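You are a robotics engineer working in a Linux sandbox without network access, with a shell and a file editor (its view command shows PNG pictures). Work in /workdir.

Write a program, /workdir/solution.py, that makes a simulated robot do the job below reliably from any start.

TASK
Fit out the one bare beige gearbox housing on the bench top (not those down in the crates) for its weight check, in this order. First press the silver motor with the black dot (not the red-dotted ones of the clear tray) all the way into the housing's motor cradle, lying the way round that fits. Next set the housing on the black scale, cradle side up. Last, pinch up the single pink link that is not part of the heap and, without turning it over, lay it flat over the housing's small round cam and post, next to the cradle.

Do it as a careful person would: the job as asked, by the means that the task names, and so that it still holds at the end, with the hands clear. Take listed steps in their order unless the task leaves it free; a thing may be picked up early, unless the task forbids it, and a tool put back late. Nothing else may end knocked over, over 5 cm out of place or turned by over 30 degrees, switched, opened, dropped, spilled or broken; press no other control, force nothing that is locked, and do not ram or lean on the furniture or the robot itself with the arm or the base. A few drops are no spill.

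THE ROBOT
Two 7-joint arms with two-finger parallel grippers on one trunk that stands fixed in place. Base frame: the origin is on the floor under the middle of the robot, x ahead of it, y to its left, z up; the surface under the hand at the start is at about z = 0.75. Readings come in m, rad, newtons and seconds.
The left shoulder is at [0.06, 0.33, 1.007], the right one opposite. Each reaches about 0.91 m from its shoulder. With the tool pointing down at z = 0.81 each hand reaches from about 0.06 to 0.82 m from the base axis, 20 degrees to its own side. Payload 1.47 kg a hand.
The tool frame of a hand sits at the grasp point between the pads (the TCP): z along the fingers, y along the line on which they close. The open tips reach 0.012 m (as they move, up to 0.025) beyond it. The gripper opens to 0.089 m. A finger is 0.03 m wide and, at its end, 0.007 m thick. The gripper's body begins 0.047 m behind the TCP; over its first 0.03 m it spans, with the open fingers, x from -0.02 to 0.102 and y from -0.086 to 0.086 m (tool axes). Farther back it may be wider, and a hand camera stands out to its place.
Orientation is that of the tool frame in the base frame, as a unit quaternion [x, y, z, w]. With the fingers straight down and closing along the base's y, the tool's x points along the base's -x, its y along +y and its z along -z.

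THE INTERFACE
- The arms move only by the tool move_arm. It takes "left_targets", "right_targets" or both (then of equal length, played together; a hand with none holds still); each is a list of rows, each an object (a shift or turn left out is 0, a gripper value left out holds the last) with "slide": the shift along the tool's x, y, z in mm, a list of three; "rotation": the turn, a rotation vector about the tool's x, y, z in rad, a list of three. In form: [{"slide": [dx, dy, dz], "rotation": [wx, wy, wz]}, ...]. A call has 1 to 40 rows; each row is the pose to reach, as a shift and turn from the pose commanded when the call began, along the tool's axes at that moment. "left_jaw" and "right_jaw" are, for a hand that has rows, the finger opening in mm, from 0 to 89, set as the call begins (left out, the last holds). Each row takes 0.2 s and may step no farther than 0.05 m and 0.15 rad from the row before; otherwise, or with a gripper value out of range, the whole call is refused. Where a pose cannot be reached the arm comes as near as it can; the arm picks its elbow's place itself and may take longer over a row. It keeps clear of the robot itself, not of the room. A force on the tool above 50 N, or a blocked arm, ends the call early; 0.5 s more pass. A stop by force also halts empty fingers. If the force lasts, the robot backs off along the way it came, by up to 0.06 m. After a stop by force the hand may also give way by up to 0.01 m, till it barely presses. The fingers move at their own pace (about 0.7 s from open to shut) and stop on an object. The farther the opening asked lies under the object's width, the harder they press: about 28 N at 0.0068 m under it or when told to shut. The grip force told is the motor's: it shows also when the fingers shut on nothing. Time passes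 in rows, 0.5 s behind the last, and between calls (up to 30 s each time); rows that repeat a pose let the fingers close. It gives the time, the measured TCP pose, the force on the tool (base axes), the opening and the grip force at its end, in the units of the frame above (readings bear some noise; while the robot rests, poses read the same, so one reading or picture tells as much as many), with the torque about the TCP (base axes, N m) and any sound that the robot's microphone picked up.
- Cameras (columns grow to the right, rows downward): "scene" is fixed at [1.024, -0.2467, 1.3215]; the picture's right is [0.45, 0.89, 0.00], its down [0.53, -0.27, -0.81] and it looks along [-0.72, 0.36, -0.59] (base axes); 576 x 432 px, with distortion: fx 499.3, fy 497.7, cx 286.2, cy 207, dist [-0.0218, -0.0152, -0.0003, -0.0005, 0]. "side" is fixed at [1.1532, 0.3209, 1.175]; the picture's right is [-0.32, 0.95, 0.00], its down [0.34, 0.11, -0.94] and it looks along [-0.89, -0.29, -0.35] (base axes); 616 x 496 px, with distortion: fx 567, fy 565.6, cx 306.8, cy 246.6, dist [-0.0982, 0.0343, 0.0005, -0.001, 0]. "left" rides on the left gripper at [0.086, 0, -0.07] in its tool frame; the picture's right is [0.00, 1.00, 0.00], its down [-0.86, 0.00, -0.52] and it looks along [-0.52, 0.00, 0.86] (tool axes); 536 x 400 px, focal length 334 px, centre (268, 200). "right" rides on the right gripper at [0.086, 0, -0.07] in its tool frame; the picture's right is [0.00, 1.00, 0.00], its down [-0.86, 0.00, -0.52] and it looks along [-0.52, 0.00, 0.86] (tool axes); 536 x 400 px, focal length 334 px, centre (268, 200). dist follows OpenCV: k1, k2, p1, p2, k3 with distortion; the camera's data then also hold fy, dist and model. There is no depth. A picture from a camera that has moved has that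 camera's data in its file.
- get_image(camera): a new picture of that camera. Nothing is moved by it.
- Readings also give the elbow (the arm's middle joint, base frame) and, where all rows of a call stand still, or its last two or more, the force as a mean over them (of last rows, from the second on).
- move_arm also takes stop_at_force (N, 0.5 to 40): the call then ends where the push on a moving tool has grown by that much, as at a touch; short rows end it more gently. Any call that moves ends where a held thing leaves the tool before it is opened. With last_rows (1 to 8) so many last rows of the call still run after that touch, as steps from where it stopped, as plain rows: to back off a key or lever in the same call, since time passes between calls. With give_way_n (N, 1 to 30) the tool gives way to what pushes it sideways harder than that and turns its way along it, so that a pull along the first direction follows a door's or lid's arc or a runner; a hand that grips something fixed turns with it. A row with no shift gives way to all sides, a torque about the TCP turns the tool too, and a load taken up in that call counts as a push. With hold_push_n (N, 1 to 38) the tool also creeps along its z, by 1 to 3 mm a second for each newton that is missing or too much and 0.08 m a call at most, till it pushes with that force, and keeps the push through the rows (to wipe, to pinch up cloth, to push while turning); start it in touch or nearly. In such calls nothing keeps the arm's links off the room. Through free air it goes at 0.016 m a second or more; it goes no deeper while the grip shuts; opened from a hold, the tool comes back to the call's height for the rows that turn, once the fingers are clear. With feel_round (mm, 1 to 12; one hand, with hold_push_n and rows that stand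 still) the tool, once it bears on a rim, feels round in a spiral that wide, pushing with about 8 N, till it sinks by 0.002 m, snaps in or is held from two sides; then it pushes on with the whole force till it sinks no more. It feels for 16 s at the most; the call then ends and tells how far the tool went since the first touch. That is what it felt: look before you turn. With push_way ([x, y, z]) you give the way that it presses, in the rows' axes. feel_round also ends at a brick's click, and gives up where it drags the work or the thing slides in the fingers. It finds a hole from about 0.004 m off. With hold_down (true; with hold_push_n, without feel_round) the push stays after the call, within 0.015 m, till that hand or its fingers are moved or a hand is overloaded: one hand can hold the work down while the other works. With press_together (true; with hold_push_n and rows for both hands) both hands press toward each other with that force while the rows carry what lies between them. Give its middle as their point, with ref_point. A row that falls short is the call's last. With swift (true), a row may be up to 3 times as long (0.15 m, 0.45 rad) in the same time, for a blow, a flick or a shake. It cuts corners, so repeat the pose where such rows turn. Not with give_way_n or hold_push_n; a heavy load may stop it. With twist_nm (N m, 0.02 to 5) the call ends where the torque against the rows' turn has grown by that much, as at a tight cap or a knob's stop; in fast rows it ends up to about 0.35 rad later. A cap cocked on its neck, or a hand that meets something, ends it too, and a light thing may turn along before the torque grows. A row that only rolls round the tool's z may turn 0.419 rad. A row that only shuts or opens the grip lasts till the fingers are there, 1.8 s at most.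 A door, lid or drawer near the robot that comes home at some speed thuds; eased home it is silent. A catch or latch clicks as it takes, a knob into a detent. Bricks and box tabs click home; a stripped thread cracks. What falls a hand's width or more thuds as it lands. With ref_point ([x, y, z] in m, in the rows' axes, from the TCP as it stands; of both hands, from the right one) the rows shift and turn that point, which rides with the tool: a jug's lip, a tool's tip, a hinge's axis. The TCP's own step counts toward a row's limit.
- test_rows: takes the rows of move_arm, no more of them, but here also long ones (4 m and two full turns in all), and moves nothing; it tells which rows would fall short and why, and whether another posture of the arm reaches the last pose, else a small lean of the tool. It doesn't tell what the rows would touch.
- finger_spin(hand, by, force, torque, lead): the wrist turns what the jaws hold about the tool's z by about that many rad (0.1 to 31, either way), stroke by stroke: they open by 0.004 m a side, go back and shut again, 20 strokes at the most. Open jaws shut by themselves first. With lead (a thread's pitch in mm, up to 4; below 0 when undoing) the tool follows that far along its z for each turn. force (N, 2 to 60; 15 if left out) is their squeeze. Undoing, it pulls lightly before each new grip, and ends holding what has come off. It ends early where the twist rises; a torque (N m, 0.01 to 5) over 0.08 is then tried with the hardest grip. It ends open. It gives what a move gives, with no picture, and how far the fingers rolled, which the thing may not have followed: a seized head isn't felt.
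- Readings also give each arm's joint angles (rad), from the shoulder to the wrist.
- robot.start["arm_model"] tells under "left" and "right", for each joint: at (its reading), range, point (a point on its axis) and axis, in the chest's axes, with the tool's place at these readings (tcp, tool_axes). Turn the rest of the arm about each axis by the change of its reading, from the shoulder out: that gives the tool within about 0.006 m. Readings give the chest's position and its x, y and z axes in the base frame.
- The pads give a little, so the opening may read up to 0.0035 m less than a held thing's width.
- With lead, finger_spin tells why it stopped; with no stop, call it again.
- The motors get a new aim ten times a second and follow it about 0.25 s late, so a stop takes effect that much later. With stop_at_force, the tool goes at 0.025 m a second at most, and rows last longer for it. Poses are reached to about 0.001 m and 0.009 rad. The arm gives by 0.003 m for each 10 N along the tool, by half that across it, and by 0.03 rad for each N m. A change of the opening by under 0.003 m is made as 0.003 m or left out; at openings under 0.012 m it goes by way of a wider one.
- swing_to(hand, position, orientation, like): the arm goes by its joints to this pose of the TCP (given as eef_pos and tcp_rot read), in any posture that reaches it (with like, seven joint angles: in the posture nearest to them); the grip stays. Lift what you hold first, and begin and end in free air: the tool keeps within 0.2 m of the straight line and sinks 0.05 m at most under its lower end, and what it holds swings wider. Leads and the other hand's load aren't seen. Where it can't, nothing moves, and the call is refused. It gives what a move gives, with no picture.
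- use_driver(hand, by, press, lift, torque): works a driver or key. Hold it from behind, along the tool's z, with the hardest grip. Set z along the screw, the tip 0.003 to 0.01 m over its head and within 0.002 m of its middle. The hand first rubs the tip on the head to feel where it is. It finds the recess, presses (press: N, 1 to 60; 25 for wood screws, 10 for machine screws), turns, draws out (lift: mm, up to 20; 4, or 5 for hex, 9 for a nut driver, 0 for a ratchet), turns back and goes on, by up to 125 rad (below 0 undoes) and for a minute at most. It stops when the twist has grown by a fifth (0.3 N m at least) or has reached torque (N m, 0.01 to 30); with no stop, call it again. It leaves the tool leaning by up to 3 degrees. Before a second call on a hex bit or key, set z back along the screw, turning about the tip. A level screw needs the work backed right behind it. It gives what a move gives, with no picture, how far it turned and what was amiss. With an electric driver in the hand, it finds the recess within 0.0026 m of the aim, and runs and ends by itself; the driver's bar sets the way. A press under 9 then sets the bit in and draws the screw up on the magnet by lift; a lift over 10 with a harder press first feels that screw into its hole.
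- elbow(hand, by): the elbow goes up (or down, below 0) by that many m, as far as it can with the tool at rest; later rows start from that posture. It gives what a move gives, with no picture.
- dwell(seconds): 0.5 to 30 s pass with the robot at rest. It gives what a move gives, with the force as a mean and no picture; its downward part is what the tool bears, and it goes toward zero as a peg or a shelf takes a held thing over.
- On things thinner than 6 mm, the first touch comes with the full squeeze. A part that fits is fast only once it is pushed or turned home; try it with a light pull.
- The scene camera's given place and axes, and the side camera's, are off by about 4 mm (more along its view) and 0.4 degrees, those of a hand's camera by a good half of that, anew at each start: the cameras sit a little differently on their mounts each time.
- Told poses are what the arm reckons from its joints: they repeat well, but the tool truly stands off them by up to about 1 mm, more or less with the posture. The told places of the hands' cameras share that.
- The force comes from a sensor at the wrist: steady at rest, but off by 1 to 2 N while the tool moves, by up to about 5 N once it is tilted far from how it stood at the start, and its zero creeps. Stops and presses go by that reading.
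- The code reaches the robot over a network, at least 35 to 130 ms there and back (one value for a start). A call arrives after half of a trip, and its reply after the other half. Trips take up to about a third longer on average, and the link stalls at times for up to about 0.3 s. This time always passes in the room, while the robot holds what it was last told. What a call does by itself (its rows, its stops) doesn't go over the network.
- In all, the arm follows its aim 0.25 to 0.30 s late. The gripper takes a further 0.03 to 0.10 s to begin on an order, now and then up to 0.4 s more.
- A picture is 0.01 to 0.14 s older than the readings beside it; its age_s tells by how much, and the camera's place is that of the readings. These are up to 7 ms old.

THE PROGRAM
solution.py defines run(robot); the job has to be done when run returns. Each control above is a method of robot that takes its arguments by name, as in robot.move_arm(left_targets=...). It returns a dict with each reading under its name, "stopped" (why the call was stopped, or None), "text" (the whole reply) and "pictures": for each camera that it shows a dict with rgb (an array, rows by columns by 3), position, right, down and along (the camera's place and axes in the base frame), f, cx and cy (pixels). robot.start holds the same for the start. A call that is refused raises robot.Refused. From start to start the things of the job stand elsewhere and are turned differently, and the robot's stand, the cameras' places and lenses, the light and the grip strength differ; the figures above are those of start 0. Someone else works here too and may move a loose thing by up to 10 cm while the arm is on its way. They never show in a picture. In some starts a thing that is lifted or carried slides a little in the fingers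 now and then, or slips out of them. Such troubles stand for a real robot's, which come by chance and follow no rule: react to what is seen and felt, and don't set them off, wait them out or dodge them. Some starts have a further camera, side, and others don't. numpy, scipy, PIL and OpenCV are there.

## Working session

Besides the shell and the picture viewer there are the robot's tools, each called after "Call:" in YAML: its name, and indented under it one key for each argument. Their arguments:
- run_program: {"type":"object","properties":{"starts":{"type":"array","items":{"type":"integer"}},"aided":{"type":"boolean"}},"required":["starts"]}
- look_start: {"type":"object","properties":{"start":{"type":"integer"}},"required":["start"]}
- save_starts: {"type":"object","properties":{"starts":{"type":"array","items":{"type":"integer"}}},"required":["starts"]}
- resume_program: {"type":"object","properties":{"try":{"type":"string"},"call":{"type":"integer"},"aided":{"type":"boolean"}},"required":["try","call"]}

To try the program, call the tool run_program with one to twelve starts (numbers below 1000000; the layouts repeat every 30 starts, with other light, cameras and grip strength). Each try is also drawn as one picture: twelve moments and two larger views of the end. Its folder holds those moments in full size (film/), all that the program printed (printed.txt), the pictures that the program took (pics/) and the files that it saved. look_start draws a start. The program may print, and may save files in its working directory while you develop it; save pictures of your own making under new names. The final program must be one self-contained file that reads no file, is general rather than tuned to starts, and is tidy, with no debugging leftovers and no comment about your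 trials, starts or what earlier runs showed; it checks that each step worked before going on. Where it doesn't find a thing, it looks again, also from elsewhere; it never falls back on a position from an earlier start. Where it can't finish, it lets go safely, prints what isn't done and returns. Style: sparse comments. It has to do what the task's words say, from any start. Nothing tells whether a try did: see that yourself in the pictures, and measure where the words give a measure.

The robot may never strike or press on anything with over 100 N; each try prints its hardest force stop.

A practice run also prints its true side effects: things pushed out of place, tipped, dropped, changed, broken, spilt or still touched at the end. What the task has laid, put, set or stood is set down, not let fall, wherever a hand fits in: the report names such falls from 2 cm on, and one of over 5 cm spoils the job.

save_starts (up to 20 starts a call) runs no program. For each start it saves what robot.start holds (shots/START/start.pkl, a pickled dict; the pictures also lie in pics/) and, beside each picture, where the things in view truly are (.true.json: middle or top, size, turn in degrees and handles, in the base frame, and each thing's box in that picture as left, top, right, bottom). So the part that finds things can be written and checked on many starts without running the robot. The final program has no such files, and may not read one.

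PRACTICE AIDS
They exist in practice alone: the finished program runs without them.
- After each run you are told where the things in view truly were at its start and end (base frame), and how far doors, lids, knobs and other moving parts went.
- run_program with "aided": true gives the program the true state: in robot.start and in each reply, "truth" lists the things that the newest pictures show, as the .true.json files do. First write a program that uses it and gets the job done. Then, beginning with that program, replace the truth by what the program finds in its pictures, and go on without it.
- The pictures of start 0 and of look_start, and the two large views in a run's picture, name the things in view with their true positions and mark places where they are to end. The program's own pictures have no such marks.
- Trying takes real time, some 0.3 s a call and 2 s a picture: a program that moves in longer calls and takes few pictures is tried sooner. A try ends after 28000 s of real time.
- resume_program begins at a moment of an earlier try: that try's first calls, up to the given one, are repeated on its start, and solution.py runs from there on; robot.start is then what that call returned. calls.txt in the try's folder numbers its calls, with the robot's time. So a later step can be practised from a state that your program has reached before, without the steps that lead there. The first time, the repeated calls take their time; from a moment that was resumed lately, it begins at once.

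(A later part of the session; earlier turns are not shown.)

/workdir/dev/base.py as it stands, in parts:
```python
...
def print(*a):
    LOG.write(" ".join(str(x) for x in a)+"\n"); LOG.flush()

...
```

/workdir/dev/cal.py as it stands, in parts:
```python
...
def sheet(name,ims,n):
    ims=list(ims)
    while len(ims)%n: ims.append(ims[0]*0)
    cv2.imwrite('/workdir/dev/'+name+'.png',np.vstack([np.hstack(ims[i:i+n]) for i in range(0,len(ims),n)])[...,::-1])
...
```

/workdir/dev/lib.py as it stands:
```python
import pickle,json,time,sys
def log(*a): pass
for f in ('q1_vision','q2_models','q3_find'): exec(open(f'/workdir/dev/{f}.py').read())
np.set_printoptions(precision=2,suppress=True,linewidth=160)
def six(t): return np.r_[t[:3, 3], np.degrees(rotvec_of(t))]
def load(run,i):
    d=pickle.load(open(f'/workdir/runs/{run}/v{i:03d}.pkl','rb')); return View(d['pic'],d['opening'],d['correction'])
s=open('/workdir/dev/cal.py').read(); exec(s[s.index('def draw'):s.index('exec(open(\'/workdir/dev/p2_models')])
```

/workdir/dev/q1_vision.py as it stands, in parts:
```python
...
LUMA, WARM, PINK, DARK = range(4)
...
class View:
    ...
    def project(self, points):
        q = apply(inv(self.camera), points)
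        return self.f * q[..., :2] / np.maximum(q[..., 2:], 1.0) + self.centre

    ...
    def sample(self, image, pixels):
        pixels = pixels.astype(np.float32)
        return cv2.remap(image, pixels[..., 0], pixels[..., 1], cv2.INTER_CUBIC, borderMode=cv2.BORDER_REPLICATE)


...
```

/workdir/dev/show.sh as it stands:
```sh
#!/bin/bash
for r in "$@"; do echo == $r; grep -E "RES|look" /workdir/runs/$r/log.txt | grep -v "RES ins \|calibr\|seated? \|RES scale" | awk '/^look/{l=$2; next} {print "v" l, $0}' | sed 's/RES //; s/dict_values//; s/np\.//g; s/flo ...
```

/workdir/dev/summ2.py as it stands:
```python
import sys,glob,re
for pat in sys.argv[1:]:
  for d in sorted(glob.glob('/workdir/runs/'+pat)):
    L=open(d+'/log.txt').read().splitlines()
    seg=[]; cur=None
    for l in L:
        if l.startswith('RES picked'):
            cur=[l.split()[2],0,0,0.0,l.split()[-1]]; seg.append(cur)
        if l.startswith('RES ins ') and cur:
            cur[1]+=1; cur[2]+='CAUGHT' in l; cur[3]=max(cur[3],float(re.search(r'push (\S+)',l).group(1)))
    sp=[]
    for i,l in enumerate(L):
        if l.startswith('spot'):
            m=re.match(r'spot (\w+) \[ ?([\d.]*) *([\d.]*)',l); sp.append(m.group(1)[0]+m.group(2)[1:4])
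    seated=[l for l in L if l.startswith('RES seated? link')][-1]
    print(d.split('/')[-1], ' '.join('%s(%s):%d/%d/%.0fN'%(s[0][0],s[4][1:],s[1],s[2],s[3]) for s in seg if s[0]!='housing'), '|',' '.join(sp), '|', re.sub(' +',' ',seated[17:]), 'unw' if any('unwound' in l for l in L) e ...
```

```bash
cd /workdir/dev; cat q3_find.py
```

```text
# ---------------------------------------------------------------- finding things

ZONE = np.array([(215.0, -430.0), (700.0, 560.0)])
SCALE_BODY, SCALE_PANEL = (-92, 128, -85, 85), (70, 128, -85, 85)


def morph(mask, operation, size):
    kernel = cv2.getStructuringElement(cv2.MORPH_ELLIPSE, (size | 1, size | 1))
    return cv2.morphologyEx(mask.astype(np.uint8), operation, kernel)


def tints(view):
    r, g, b = np.moveaxis(cv2.GaussianBlur(view.rgb, (0, 0), 0.6), -1, 0)
    return (r - b) / (r + 10), (r - g) / (r + 10)


def pink(view):
    warm, red = tints(view)
    return morph((red > 0.2) & (red > 0.8 * warm) & (warm < 0.66), cv2.MORPH_CLOSE, 3) > 0


def dark(view):
    luma = view.channels[LUMA]
    return morph(luma < 0.55 * np.percentile(luma, 80), cv2.MORPH_OPEN, 5) > 0


def sweep(view, model, z, cell, turns, count):
    """Rough (x, y, yaw) at which the model's edges, taken as lying at level z, best match the picture."""
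    seen = view.ground(view.size * np.array([(0, 0), (0, 1), (1, 0), (1, 1)]), z)[:, :2]
    radius = np.hypot(*model.rows[:, :2].T).max()
    low, high = np.maximum(seen.min(0), ZONE[0] - radius), np.minimum(seen.max(0), ZONE[1] + radius)
    if np.any(high - low < 40):
        return []
    grid = np.stack(np.meshgrid(*[np.arange(a, b, cell) for a, b in zip(low, high)], z), -1)[:, :, 0]
    pixels = view.project(grid)
    hidden = morph(view.covered(view.fingers, pixels), cv2.MORPH_DILATE, 3) > 0
    blur = 0.5 * cell * view.f / (view.camera[2, 3] - z)
    level = view.sample(cv2.GaussianBlur(view.channels[LUMA], (0, 0), 4 * blur), pixels) + 25
    rows = model.rows[model.rows[:, 10] > 0]
    slopes = {}
    for channel in np.unique(rows[:, 9]).astype(int):
        image = view.sample(cv2.GaussianBlur(view.channels[channel], (0, 0), blur), pixels)
        slope = np.array(np.gradient(image))[::-1] / level
        slopes[channel] = slope * ~hidden / np.maximum(np.hypot(*slope), 0.08)
    half = int(radius / cell) + 2
    yaws = np.arange(turns) * 2 * np.pi / turns
    scores = np.zeros((turns, *hidden.shape), np.float32)
    for score, yaw in zip(scores, yaws):
        turn = flat(0, 0, 0, yaw)
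        cols, lines, _ = (np.round(apply(turn, rows[:, :3]) / cell).astype(int) + half).T
        normals = apply(turn, rows[:, 6:9])
        for channel, slope in slopes.items():
            for axis in (0, 1):
                kernel = np.zeros((2 * half + 1,) * 2, np.float32)
                np.add.at(kernel, (lines, cols), normals[:, axis] * (rows[:, 9] == channel))
                score += cv2.filter2D(slope[axis], -1, kernel, borderType=cv2.BORDER_CONSTANT)
    best = scores.max(0)
    peaks = np.argwhere(best >= cv2.dilate(best, np.ones((5, 5), np.uint8)))
    peaks = peaks[np.argsort(-best[tuple(peaks.T)])[:count]]
    return [(*grid[i, j, :2], yaws[scores[:, i, j].argmax()]) for i, j in peaks]


LYING = (5, 5, 1.5, 0.002, 0.002, 0.3)
ASKEW = (8, 8, 4, 0.3, 0.3, 0.3)
WIDE, NARROW = (10, 6, 4, 2.5, 1.5, 1.5), (5, 3, 2, 1.5, 1.5)


class Part:
    """A kind of loose part: how it is recognised and how it is held."""
    may_lean, thin, rough = True, False, False

    def solids(self, pose):
        return [apply(pose, corners_of(*block)) for block in self.blocks]

    def fit(self, view, start, slack=LYING, reaches=WIDE, others=()):
        """Pose near start and whether the picture bears it out; others are solids in the way."""
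        mask = view.fingers | view.hull_mask(others)
        pose, share = fit_pose([(view, self.model, mask)], start, slack, reaches)
        shown = 1 - view.covered(mask, view.project(apply(pose, self.model.rows[:, :3]))).mean()
        return pose, share if shown > self.least_shown else 0.0

    def leaning(self, view, pose, share, others=()):
        """The given fit of the part lying flat, or one of it lying askew where that is clearly better."""
        if self.may_lean and share <= self.sure:
            askew, better = self.fit(view, pose, ASKEW, WIDE + NARROW, others)
            if better > max(share + 0.15, self.sure + 0.03) and leans(askew) and tilt_of(askew) < 0.9:
                return askew, better
        return pose, share

    def spot(self, view, levels):
        """The part's pose wherever it lies in the picture, on one of the levels, or None."""
        found = [self.fit(view, flat(x, y, z, yaw), reaches=NARROW) for z in levels
                 for x, y, yaw in sweep(view, self.model, z + self.top, self.cell, self.turns, self.tries)]
        found = sorted((entry for entry in found if self.genuine(view, entry[0])), key=lambda entry: -entry[1])
        log("spot", self.name, np.array([s for p, s in found]))
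        for entry in found[:4]:
            pose, share = self.leaning(view, *entry)
            if share > self.sure and self.genuine(view, pose):
                return pose
        return None

    def genuine(self, view, pose):
        return True


class Housing(Part):
    name, model = "housing", HOUSING_MODEL
    blocks = [(-29.3, 28.3, -60.7, 60, 0, 19.6)]
    top, cell, turns, tries = 15.0, 2.0, 120, 5
    least_shown, fair, sure = 0.3, 0.5, 0.62
    width, gape, radius, room, clearance = 52.0, 68.0, 72.0, 76.0, 10.0
    play, slip, depth_doubt = (8, 8, 8, 0.2, 0.2, 0.3), 8.0, 1.5
    crown, drag = (-3, -5, 13), 8
    grip = flat(-3.3, -7, 3 + tip_reach(52), np.pi / 2) @ DOWN


class Motor(Part):
    name, model = "motor", MOTOR_MODEL
    blocks = [(-10, 10, -9.2, 15.5, 0, 15), (-4, 4, -18.5, 18.5, 3.5, 11.5)]
    top, cell, turns, tries = 15.0, 0.9, 30, 20
    least_shown, fair, sure = 0.6, 0.6, 0.7
    width, gape, radius, room, clearance = 36.4, 48.0, 36.0, 48.0, 5.0
    play, slip, depth_doubt = (3, 3, 0.03, 0.002, 0.002, 0.2), 0.8, 1.0
    seat_play = (0.15, 0.15, 3, 0.1, 0.1, 0.03)
    grip, bite = flat(0, 0, 5.5 + tip_reach(37), 0) @ DOWN, frame((-6, 0, tip_reach(36.4) - 3))
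    crown, drag, dot = (0, 2, 15), 4, (0, 7.38, 15)
    pinches = [(0, 0, 0, 36.4), (0, -4, np.pi / 2, 20), (0, 8, np.pi / 2, 20)]
    seat, key = flat(-16.3, 35.72, 1.9, 0), (0, 3, 0)
    rim, sink, window, doubt = 9.4, 3, (1.0, 0.17), (0.2, 0.12)

    def genuine(self, view, pose):
        """Its dot is black."""
        r, g, b = view.sample(view.rgb, view.project(apply(pose, self.dot))[None, None])[0, 0]
        return r - g < 0.2 * r + 6


class TumbledMotor(Motor):
    """The motor lying on any other side than its own."""
    rough = True

    def spot(self, view, levels):
        """Rough pose about the picture's middle, by the dark cap, the bluish or glaring can and the pinion."""
        luma = np.log(view.channels[LUMA].clip(5))
        tint = view.rgb @ np.float32((-1, 0.5, 0.5)) / np.exp(luma)
        metal = tint + 0.25 * (luma - np.percentile(luma, 85) - 0.03).clip(0)
        images = (luma, tint, metal, np.abs(luma - cv2.GaussianBlur(luma, (0, 0), 2)) * (tint > -0.14))
        grid = np.stack(np.meshgrid(*[np.arange(-90.0, 90)] * 2, 12), -1)[:, :, 0]

        def patch(image, x, y, width, length):
            return np.roll(cv2.blur(image, (width, length)), (-y, -x), (0, 1))

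        found = []
        for yaw in np.radians(np.arange(0, 360, 5)):
            points = apply(flat(*view.ground(view.centre, TABLE), yaw), grid)
            pixels = view.project(points)
            light, blue, can, rough = (view.sample(image, pixels) for image in images)
            cap = np.maximum(patch(light, -4, 13, 5, 3), patch(light, 4, 13, 5, 3))
            signs = [(patch(light, 0, 6, 13, 5) - cap) / 0.5,
                     np.maximum(patch(light, 0, 20, 13, 3) - cap, -patch(blue, 0, 20, 13, 3)) / 0.4,
                     np.minimum(patch(can, 0, 5, 13, 7), patch(can, 0, -3, 13, 7)) / 0.04,
                     patch(rough, 0, -14, 3, 7) / 0.17]
            hidden = patch(view.covered(view.fingers, pixels).astype(np.float32), 0, 0, 15, 37) > 0.1
            score = np.prod(np.tanh(np.maximum(signs, 0)), 0) * ~hidden * (np.abs(patch(blue, 0, 13, 13, 3)) < 0.12)
            found.append((score.max(), *points.reshape(-1, 3)[score.argmax(), :2], yaw))
        found = np.array(found)
        best = found[found[:, 0].argmax()]
        log("RES tumbled", best)
        if best[0] < 0.1:
            return None
        offsets = np.c_[found[:, 1:3] - best[1:3], wrap(found[:, 3] - best[3])]
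        weights = found[:, 0] ** 2 * np.all(np.abs(offsets) < (8, 8, 0.5), 1)
        x, y, yaw = best[1:] + np.average(offsets, 0, weights)
        return flat(x, y, TABLE, yaw)


class Link(Part):
    name, model, thin = "link", LINK_MODEL, True
    blocks = [(-14.2, 0, -4.4, 3.4, 0, 2.7), (-3, 14, -8.7, 9.6, 0, 2.7)]
    top, cell, turns, tries = 1.5, 0.9, 36, 6
    least_shown, fair, sure = 0.6, 0.55, 0.71
    width, gape, radius, room, clearance = 29.2, 36.0, 32.0, 36.0, 5.0
    play, slip, depth_doubt = (3, 3, 0.01, 0.002, 0.002, 0.2), 0.8, 0.01
    seat_play = (3, 3, 0.02, 0.01, 0.01, 0.2)
    grip = flat(1.79, -0.75, tip_reach(35), 0.329 + np.pi / 2) @ DOWN
    crown, drag = (1, 0, 2.3), 3
    pinches = [(1.79, -0.75, 1.9, 29.2), (5.2, -0.45, 0.87, 14.2), (5.2, -0.45, 0, 16.1)]
    seat, key = flat(13.2, 15.98, 14.5, 0), (-10.3, -0.47, 0)
    rim, sink, window, doubt = 3.55, 5, (0.28, 0.28), (0.2, 0.28)

    def genuine(self, view, pose):
        """It lies apart from the heap."""
        points = view.ground(np.argwhere(pink(view))[:, ::-1], pose[2, 3])
        away = np.linalg.norm(points - pose[:3, 3], axis=1)
        return np.sum((away > 19) & (away < 40)) < 1.5 * np.sum(away < 19)


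class OverturnedLink(Link):
    model, may_lean, fair = LINK_MODEL.mirrored(), False, 0.35
    blocks = [(-14.2, 14, -9.6, 8.7, 0, 2.7)]
    grip = flat(1.79, 0.75, tip_reach(35), np.pi / 2 - 0.329) @ DOWN


class ProppedLink(Link):
    """The link standing against something, too steeply for its outline to be made out."""
    rough, crown, pinches = True, (0, 0, 2.3), [(0, 0, np.pi / 2, 28), (0, 0, 0, 12)]

    def spot(self, view, levels):
        """Middle and long axis of the link-sized pink patch that is nearest to the picture's middle."""
        count, labels = cv2.connectedComponents(morph(pink(view), cv2.MORPH_CLOSE, 7))
        found = []
        for label in range(1, count):
            points = view.ground(np.argwhere(labels == label)[:, ::-1], PAN)
            middle, sides, angle = cv2.minAreaRect(np.float32(points[:, :2]))
            if 14 < max(sides) < 34 and len(points) > 60:
                found.append(flat(*middle, TABLE, np.radians(angle + 90 * (sides[1] > sides[0]))))
        return min(found, default=None, key=lambda pose: spacing(pose, view.camera))


class Scale(Part):
    name, model = "scale", SCALE_MODEL
    top, cell, turns, tries = 15.3, 3.0, 120, 3
    least_shown, sure, may_lean = 0.85, 0.6, False

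    def genuine(self, view, pose):
        """Its display is paler than its other end."""
        lines = [[(x, y, PAN - TABLE) for y in range(-27, 28, 9)] for x in (114, -78)]
        display, other_end = np.median(view.sample(view.channels[LUMA], view.project(apply(pose, lines))), 1)
        return display > 2 * other_end


HOUSING, MOTOR, LINK, SCALE = Housing(), Motor(), Link(), Scale()
TUMBLED, OVERTURNED, PROPPED = TumbledMotor(), OverturnedLink(), ProppedLink()
WAYS_TO_LIE = {"housing": [HOUSING], "motor": [MOTOR, TUMBLED], "link": [OVERTURNED, LINK, PROPPED]}
```

```bash
cd /workdir/dev; ./show.sh 037_start71 037_start70; python summ2.py '037_*'
```

```text
== 037_start71
v6 found Housing [468.31 231.02 750. 0. 0. 43.34] 0.01
v7 inspect [468.74 231.65 748.87 0.09 0.05 43.46] ([False, False_, False])
v8 found Motor [443.25 30. 750. 0. 0. 90.57] 0.00
v10 picked motor 36.40 22.80 [ 0.45 -0.23 -0.11 0. -0.01 0.29] 0.92
v13 TROUBLE the motor left the fingers
v14 found Motor [428.78 215.44 750. 0. 0. 39.93] 0.00
v14 slide motor [428.78 215.44 750. 0. 0. 39.93] [-33.51 -38.28 0. ] 4
v15 found Motor [404.87 183.73 750. 0. 0. 40.23] 0.00
v16 inspect [469.45 232.1 749.21 0.15 0.02 43.1 ] ([False, False_, False])
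v18 picked motor 36.40 27.40 [-0.45 -0.12 -0.46 -0. -0. 0.07] 0.97
v19 TROUBLE the motor left the fingers
v20 tumbled [ 0.52 432.19 204.95 0.26]
v20 found TumbledMotor [432.97 204.83 750. 0. 0. 17.01] 0.00
v20 slide motor [432.97 204.83 750. 0. 0. 17.01] [-33.76 -29.67 0. ] 4
v21 tumbled [ 0.54 409.02 179.62 0.35]
v21 found TumbledMotor [409.34 179.35 750. 0. 0. 18.7 ] 0.00
v21 roll 36.40 24.30
v21 rolled [439. 46. 750. 0. 0. 0.] [425.5 58.3 785. 127.45 -42.27 87.13]
v21 unwound left [419.8 330.1 970.2 179.89 0.18 0.18] [-0.01 -0.37 0.01 2.4 0.01 1.11 -0. ]
v22 tumbled [ 0.65 439.98 44.05 5.85]
v22 found TumbledMotor [440.47 43.85 750. 0. 0. -32.73] 0.00
v22 roll 37.10 24.50
v22 rolled [439. 10. 750. 0. 0. 0.] [425.1 21.1 780.8 124.41 -46.07 84.92]
v22 unwound left [419.9 330.5 970.4 179.89 -0.18 -0.18] [ 0. -0.37 -0. 2.4 0. 1.11 -0. ]
v23 tumbled [ 0.63 435.63 17.37 4.89]
v23 found TumbledMotor [436.28 15.38 750. 0. 0. -77.79] 0.00
v23 roll 27.60 0.00
v24 tumbled [ 0.54 440.89 1.91 0.52]
v24 found TumbledMotor [441.75 1.83 750. 0. 0. 30.8 ] 0.00
v24 roll 36.40 24.10
v24 rolled [439. 2. 750. 0. 0. 0.] [425.2 13.7 781.4 124.1 -46.18 84.66]
v24 unwound left [420.1 330.5 970. 180. 0.18 0. ] [ 0. -0.37 -0. 2.4 0. 1.11 0. ]
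v25 found Motor [432.33 7.84 750. 0. 0. -39.9 ] 0.00
v26 inspect [469.53 232.67 749.11 0.06 0. 42.7 ] ([False, False_, False])
v28 picked motor 36.40 24.20 [-0.21 -0.27 0.33 0.01 0.01 0.83] 0.97
v38 inspect [469.97 232.26 749.16 0.13 0.05 42.69] ([False, False_, False])
v40 inspect [473.71 228.46 749.31 0.13 0.02 42.25] ([True_, False_, False])
v43 picked housing 52.20 22.90 [-0.05 0.32 0.13 0.03 0.05 -0.01] 0.85
v44 TROUBLE the housing left the fingers
v45 found Housing [473.06 197.46 750. 0. 0. 42.76] 0.00
v46 inspect [473.14 197.6 749.22 0.08 0.03 42.89] ([True_, False_, False])
v49 picked housing 52.20 22.90 [-0.04 0.23 0.16 0.05 0.01 -0.09] 0.82
v51 picked housing 52.20 22.70 [-0.1 -0.62 -0.62 0.12 -0.01 -0.21] 0.82
v58 inspect [ 576.6 -117.51 768.85 0.02 0.1 179.77] ([True_, True, False])
v59 found Link [338.6 -72.98 750. 0. 0. -3.69] 0.01
v61 picked link 29.00 22.80 [ 1.06 -1.45 0. 0.01 -0.01 -0.44] 0.93
v110 inspect [ 576.46 -118.31 768.21 0.02 0.08 179.66] ([True_, True, True_])
== 037_start70
v6 found Housing [314.83 193.35 750. 0. 0. -66.28] 0.03
v7 inspect [314.62 193.82 749.15 -0.02 -0. -66.25] ([False, False_, False])
v8 found Motor [443.44 80.25 750. 0. 0. 90.92] 0.00
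v10 picked motor 36.40 24.20 [-0.76 -0.15 -0.49 0. -0. -0.2 ] 0.93
v11 TROUBLE the motor left the fingers
v12 found Motor [430.36 97.51 750. 0. 0. 68.49] 0.00
v13 inspect [314.58 193.79 749.35 -0.04 -0.02 -66.25] ([False, False_, False])
v15 picked motor 36.40 27.30 [-0.18 -0.17 -0.65 -0. 0.01 0.02] 0.83
v17 TROUBLE the motor left the fingers
v18 found Motor [379.04 143.8 750. 0. 0. 13.75] 0.00
v19 inspect [314.68 193.75 749.46 -0.03 -0.03 -66.23] ([False, False_, False])
v21 picked motor 36.40 22.70 [-0.54 -0.27 -0.12 0. -0.01 -0.1 ] 0.92
v22 TROUBLE the motor left the fingers
v23 tumbled [ 0.03 374.33 165.57 1.48]
v24 tumbled [ 0.01 373.49 163.65 1.31]
v25 tumbled [ 0. 372.87 172.92 0.61]
v26 tumbled [ 0.09 372.06 166.51 2.36]
v27 tumbled [ 0. 329.79 407.99 0.09]
v28 tumbled [ 0.02 655.74 73.65 5.59]
v29 tumbled [ 0.33 376.58 167.58 3.32]
v29 found TumbledMotor [ 376.31 167.7 750. -0. -0. -171.25] 0.00
v29 slide motor [ 376.31 167.7 750. -0. -0. -171.25] [ 13.89 -38.61 0. ] 4
v30 found Motor [376.32 148.78 750. 0. 0. 8.82] 0.00
v31 inspect [314.82 193.73 749.37 -0.05 -0.02 -66.25] ([False, False_, False])
v33 picked motor 36.40 27.60 [-0.34 -0.15 -0.9 -0. -0.01 -0.3 ] 1.00
v42 inspect [317.35 195.03 749.4 -0.03 -0.01 -66.16] ([False, False_, False])
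v44 inspect [316.75 194.64 749.71 -0.04 -0.04 -66.25] ([True_, False_, False])
v47 picked housing 52.00 23.70 [-0.07 0.64 -0.17 -0.15 0.03 -0.31] 0.80
v53 inspect [ 575.87 -68.83 768.26 0.01 -0.04 -179.95] ([True_, True, False])
v54 found Link [439.31 39.34 750. 0. 0. -23.21] 0.00
v56 picked link 29.20 22.30 [ 0.55 0.31 -0. 0.01 0.01 -0.78] 0.85
v71 inspect [ 576.19 -68.26 768.42 -0.02 -0.12 -179.91] ([True_, True, True_])
037_start65 m(.93):0/0/0N m(.84):6/0/0N l(.95):17/1/4N | s.97 h.9 m.68 m.84 m.99 m. s.98 s.98 l.97 | [ 0.04 0.63 0. 0.16 -0.33 -0.09] 0.82 
037_start66 m(.89):7/0/0N l(.90):63/7/4N | s.98 h.82 m.81 s.97 s.98 l.94 | [0.21 0.82 0. 0.04 0.04 0.65] 0.80 unw
037_start68 m(.88):24/3/3N l(.87):0/0/0N l(.85):17/1/2N | s.98 h.9 m.61 m.83 s.98 s.99 s.97 l.92 | [-0.07 0.79 0. 0.23 -0.31 -0.2 ] 0.81 
037_start69 m(.91):17/1/3N l(.94):32/3/2N | s.97 h.93 h.91 m.77 s.98 s.98 l.94 | [ 0.17 0.4 0. 0.23 -0.18 0.02] 0.82 unw
037_start70 m(.93):0/0/0N m(.83):0/0/0N m(.92):0/0/0N m(.00):6/0/0N l(.85):10/0/0N | s.99 h.93 m.91 h.22 m. m. m.46 m.47 m.5 m.4 m.52 h.25 m.54 h.25 m.47 m.97 s.95 s.96 l.95 | [ 0.11 1.03 0. 0.15 -0.22 0.61] 0.77 
037_start71 m(.92):0/0/0N m(.97):0/0/0N m(.97):6/0/0N l(.93):44/4/2N | s.99 h.9 m.94 m. m. m.41 m.45 h.14 m.31 h.12 m.46 h.15 m.39 h.26 m.98 s. h.93 s.98 s.99 l.96 | [ 0.02 0.86 0. 0.17 -0.24 0.8 ] 0.81 unw
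037_start72 m(.90):0/0/0N m(.91):8/0/0N l(.91):0/0/0N l(.80):26/2/2N | s.98 h.92 m.68 m.89 s.98 s.99 s.97 l.91 | [ 0.11 0.61 0. 0. -0.22 -0.93] 0.78 unw
037_start73 m(.85):16/1/3N l(.92):0/0/0N l(.83):24/2/2N | s.99 h.87 h.19 h.85 m.54 m.86 s.99 s.99 l.85 | [ 0.15 0.6 0. 0.31 -0.24 -0.33] 0.77 
```

View /workdir/runs/037_start71/film.png

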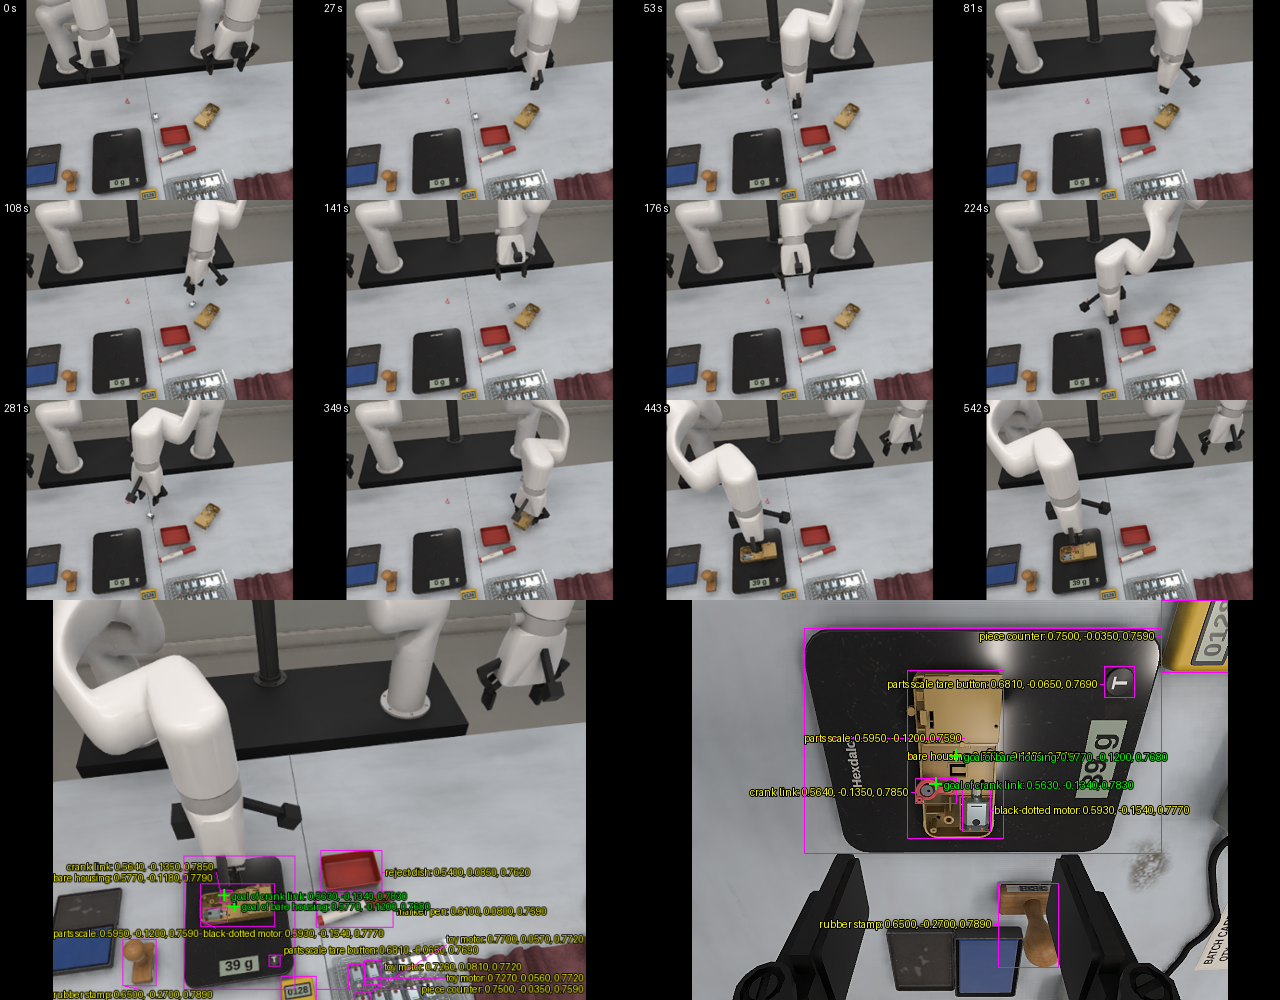

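```bash
cd /workdir/dev; cat r2.py; python r2.py 376 167 758 45 037_start70:23,24,25,26,29,30
```

```text
from lib import *
# r2.py x y z half run:i,i ...
ims=[]; x,y,z,h=map(float,sys.argv[1:5])
for a in sys.argv[5:]:
    run,idx=a.split(':')
    for i in map(int,idx.split(',')):
        v=load(run,i)
        g=np.stack(np.meshgrid(x+np.linspace(-h,h,300),y-np.linspace(-h,h,300),z),-1)[:,:,0]
        im=(255*(v.sample(v.rgb,v.project(g)).clip(0,255)/255)**.8).astype(np.uint8); cv2.putText(im,run[9:]+':'+str(i),(5,15),0,.5,(255,255,0),1); ims.append(im)
sheet('a',ims,4)
```

View /workdir/dev/a.png

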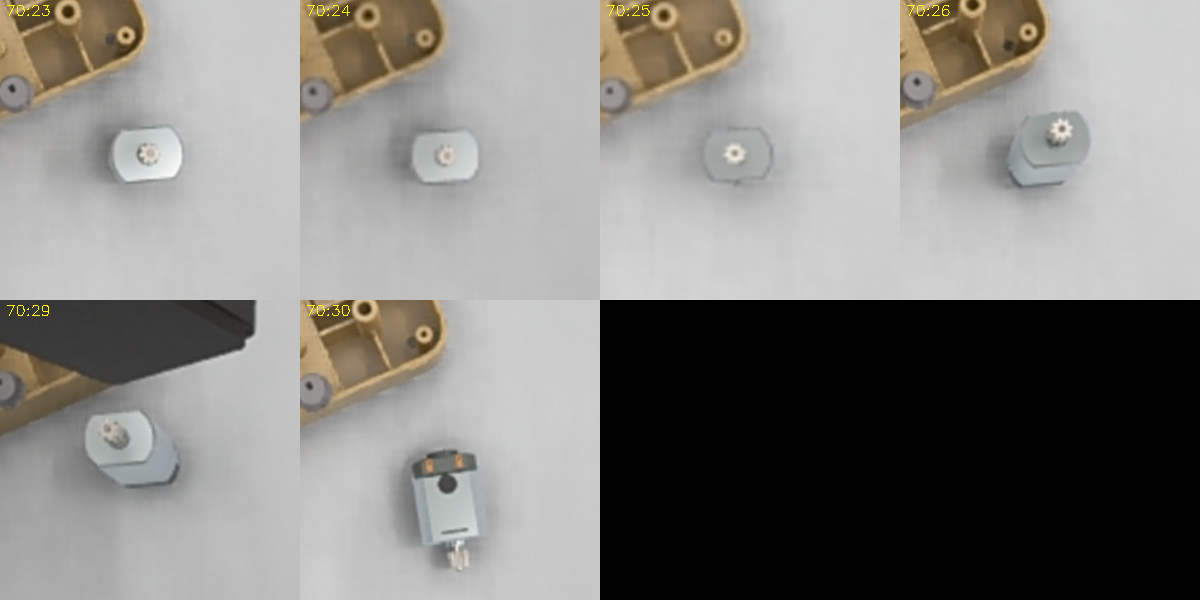

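```bash
cd /workdir/dev; cat t10.py lib.py; cat f.py; cat x4.py; ls /workdir/runs | wc -l; du -sh /workdir/runs; df -h /workdir | tail -1
```

```text
from lib import *
import lib, glob, re
sets=[]
for d in sorted(glob.glob('/workdir/runs/0[23]*')):
    try: L=open(d+'/log.txt').read().splitlines()
    except: continue
    k=None
    for l in L:
        if l.startswith('look'): k=int(l.split()[1])
        if l.startswith('RES tumbled'): sets.append((d.split('/')[-1],k,l[12:]))
out=[]
def mylog(*a): out.append(a[1])
TumbledMotor.spot.__globals__['log']=mylog
for r,k,l in sets:
    TUMBLED.spot(load(r,k),[0]); print(r,k,re.sub(' +',' ',l),'->',np.round(out[-1],2))
import pickle,json,time,sys
def log(*a): pass
for f in ('q1_vision','q2_models','q3_find'): exec(open(f'/workdir/dev/{f}.py').read())
np.set_printoptions(precision=2,suppress=True,linewidth=160)
def six(t): return np.r_[t[:3, 3], np.degrees(rotvec_of(t))]
def load(run,i):
    d=pickle.load(open(f'/workdir/runs/{run}/v{i:03d}.pkl','rb')); return View(d['pic'],d['opening'],d['correction'])
s=open('/workdir/dev/cal.py').read(); exec(s[s.index('def draw'):s.index('exec(open(\'/workdir/dev/p2_models')])
FAULT_TABLE = {15: [("motor", 14), ("link", 12)], 16: [("motor", 17), ("housing", 110), ("link", 6)], 17: [("motor", 6), ("link", 95)], 14: []}

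# fault injector: lets go of a part at a set distance from its goal
import os, json
START = int(os.getcwd().rsplit("start", 1)[1].split("/")[0]) if "start" in os.getcwd() else 0
FAULTS = {int(k): v for k, v in FAULT_TABLE.items()}.get(START, [])
_carry, _run = Job.carry, Hand.run
def carry(self, hand, goal, watch=True):
    hand.goal = goal if watch and FAULTS and FAULTS[0][0] == hand.part.name and (hand.part is HOUSING and goal[2, 3] > 760 or goal[2,3] not in (TABLE, PAN)) else None
    try:
        _carry(self, hand, goal, watch)
    finally:
        hand.goal = None
def run_(self, changes, jaw=None, **options):
    goal = getattr(self, "goal", None)
    if goal is not None:
        d = [spacing(self.pose @ c @ self.held, goal) for c in changes]
        hit = [i for i, x in enumerate(d) if x <= FAULTS[0][1]]
        if hit:
            self.goal = None
            i = hit[0]
            last = changes[i]
            if i and d[i - 1] > d[i]:
                k = (d[i - 1] - FAULTS[0][1]) / (d[i - 1] - d[i]); last = last.copy()
                last[:3, 3] = changes[i - 1][:3, 3] * (1 - k) + k * last[:3, 3]
            _run(self, changes[:i] + [last, last])
            log("RES FAULT", FAULTS.pop(0), six(inv(goal) @ self.pose @ self.held))
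            self.jaws(self.part.width + 8)
            return
    _run(self, changes, jaw, **options)
Job.carry, Hand.run = carry, run_
99
6.1G	/workdir/runs
/dev/vda        252G  7.6G   74G  10% /
```

```bash
cd /workdir/dev; cat > t12.py <<'E'
from lib import *
ims=[]
for i in (23,24,25,26):
    view=load('037_start70',i)
    luma = np.log(view.channels[LUMA].clip(5))
    tint = view.rgb @ np.float32((-1, 0.5, 0.5)) / np.exp(luma)
    metal = tint + 0.25 * (luma - np.percentile(luma, 85) - 0.03).clip(0)
    rough=np.abs(luma - cv2.GaussianBlur(luma, (0, 0), 2)) * (tint > -0.14)
    g=np.stack(np.meshgrid(375+np.linspace(-25,25,250),166-np.linspace(-25,25,250),778),-1)[:,:,0]
    px=view.project(g); print(view.camera[:3,3])
    ims.append(view.sample(view.rgb,px).clip(0,255).astype(np.uint8))
    for im,k in ((metal,1500),(rough,1000)):
        a=(128*(im is metal)+k*view.sample(im,px)).clip(0,255).astype(np.uint8); ims.append(np.dstack([a]*3))
sheet('a',ims,6)
E
python t12.py
```

```text
[357.38 157.6  967.97]
[ 357.68  157.98 1067.98]
[ 402.08  149.38 1087.28]
[330.68 100.88 987.58]
```

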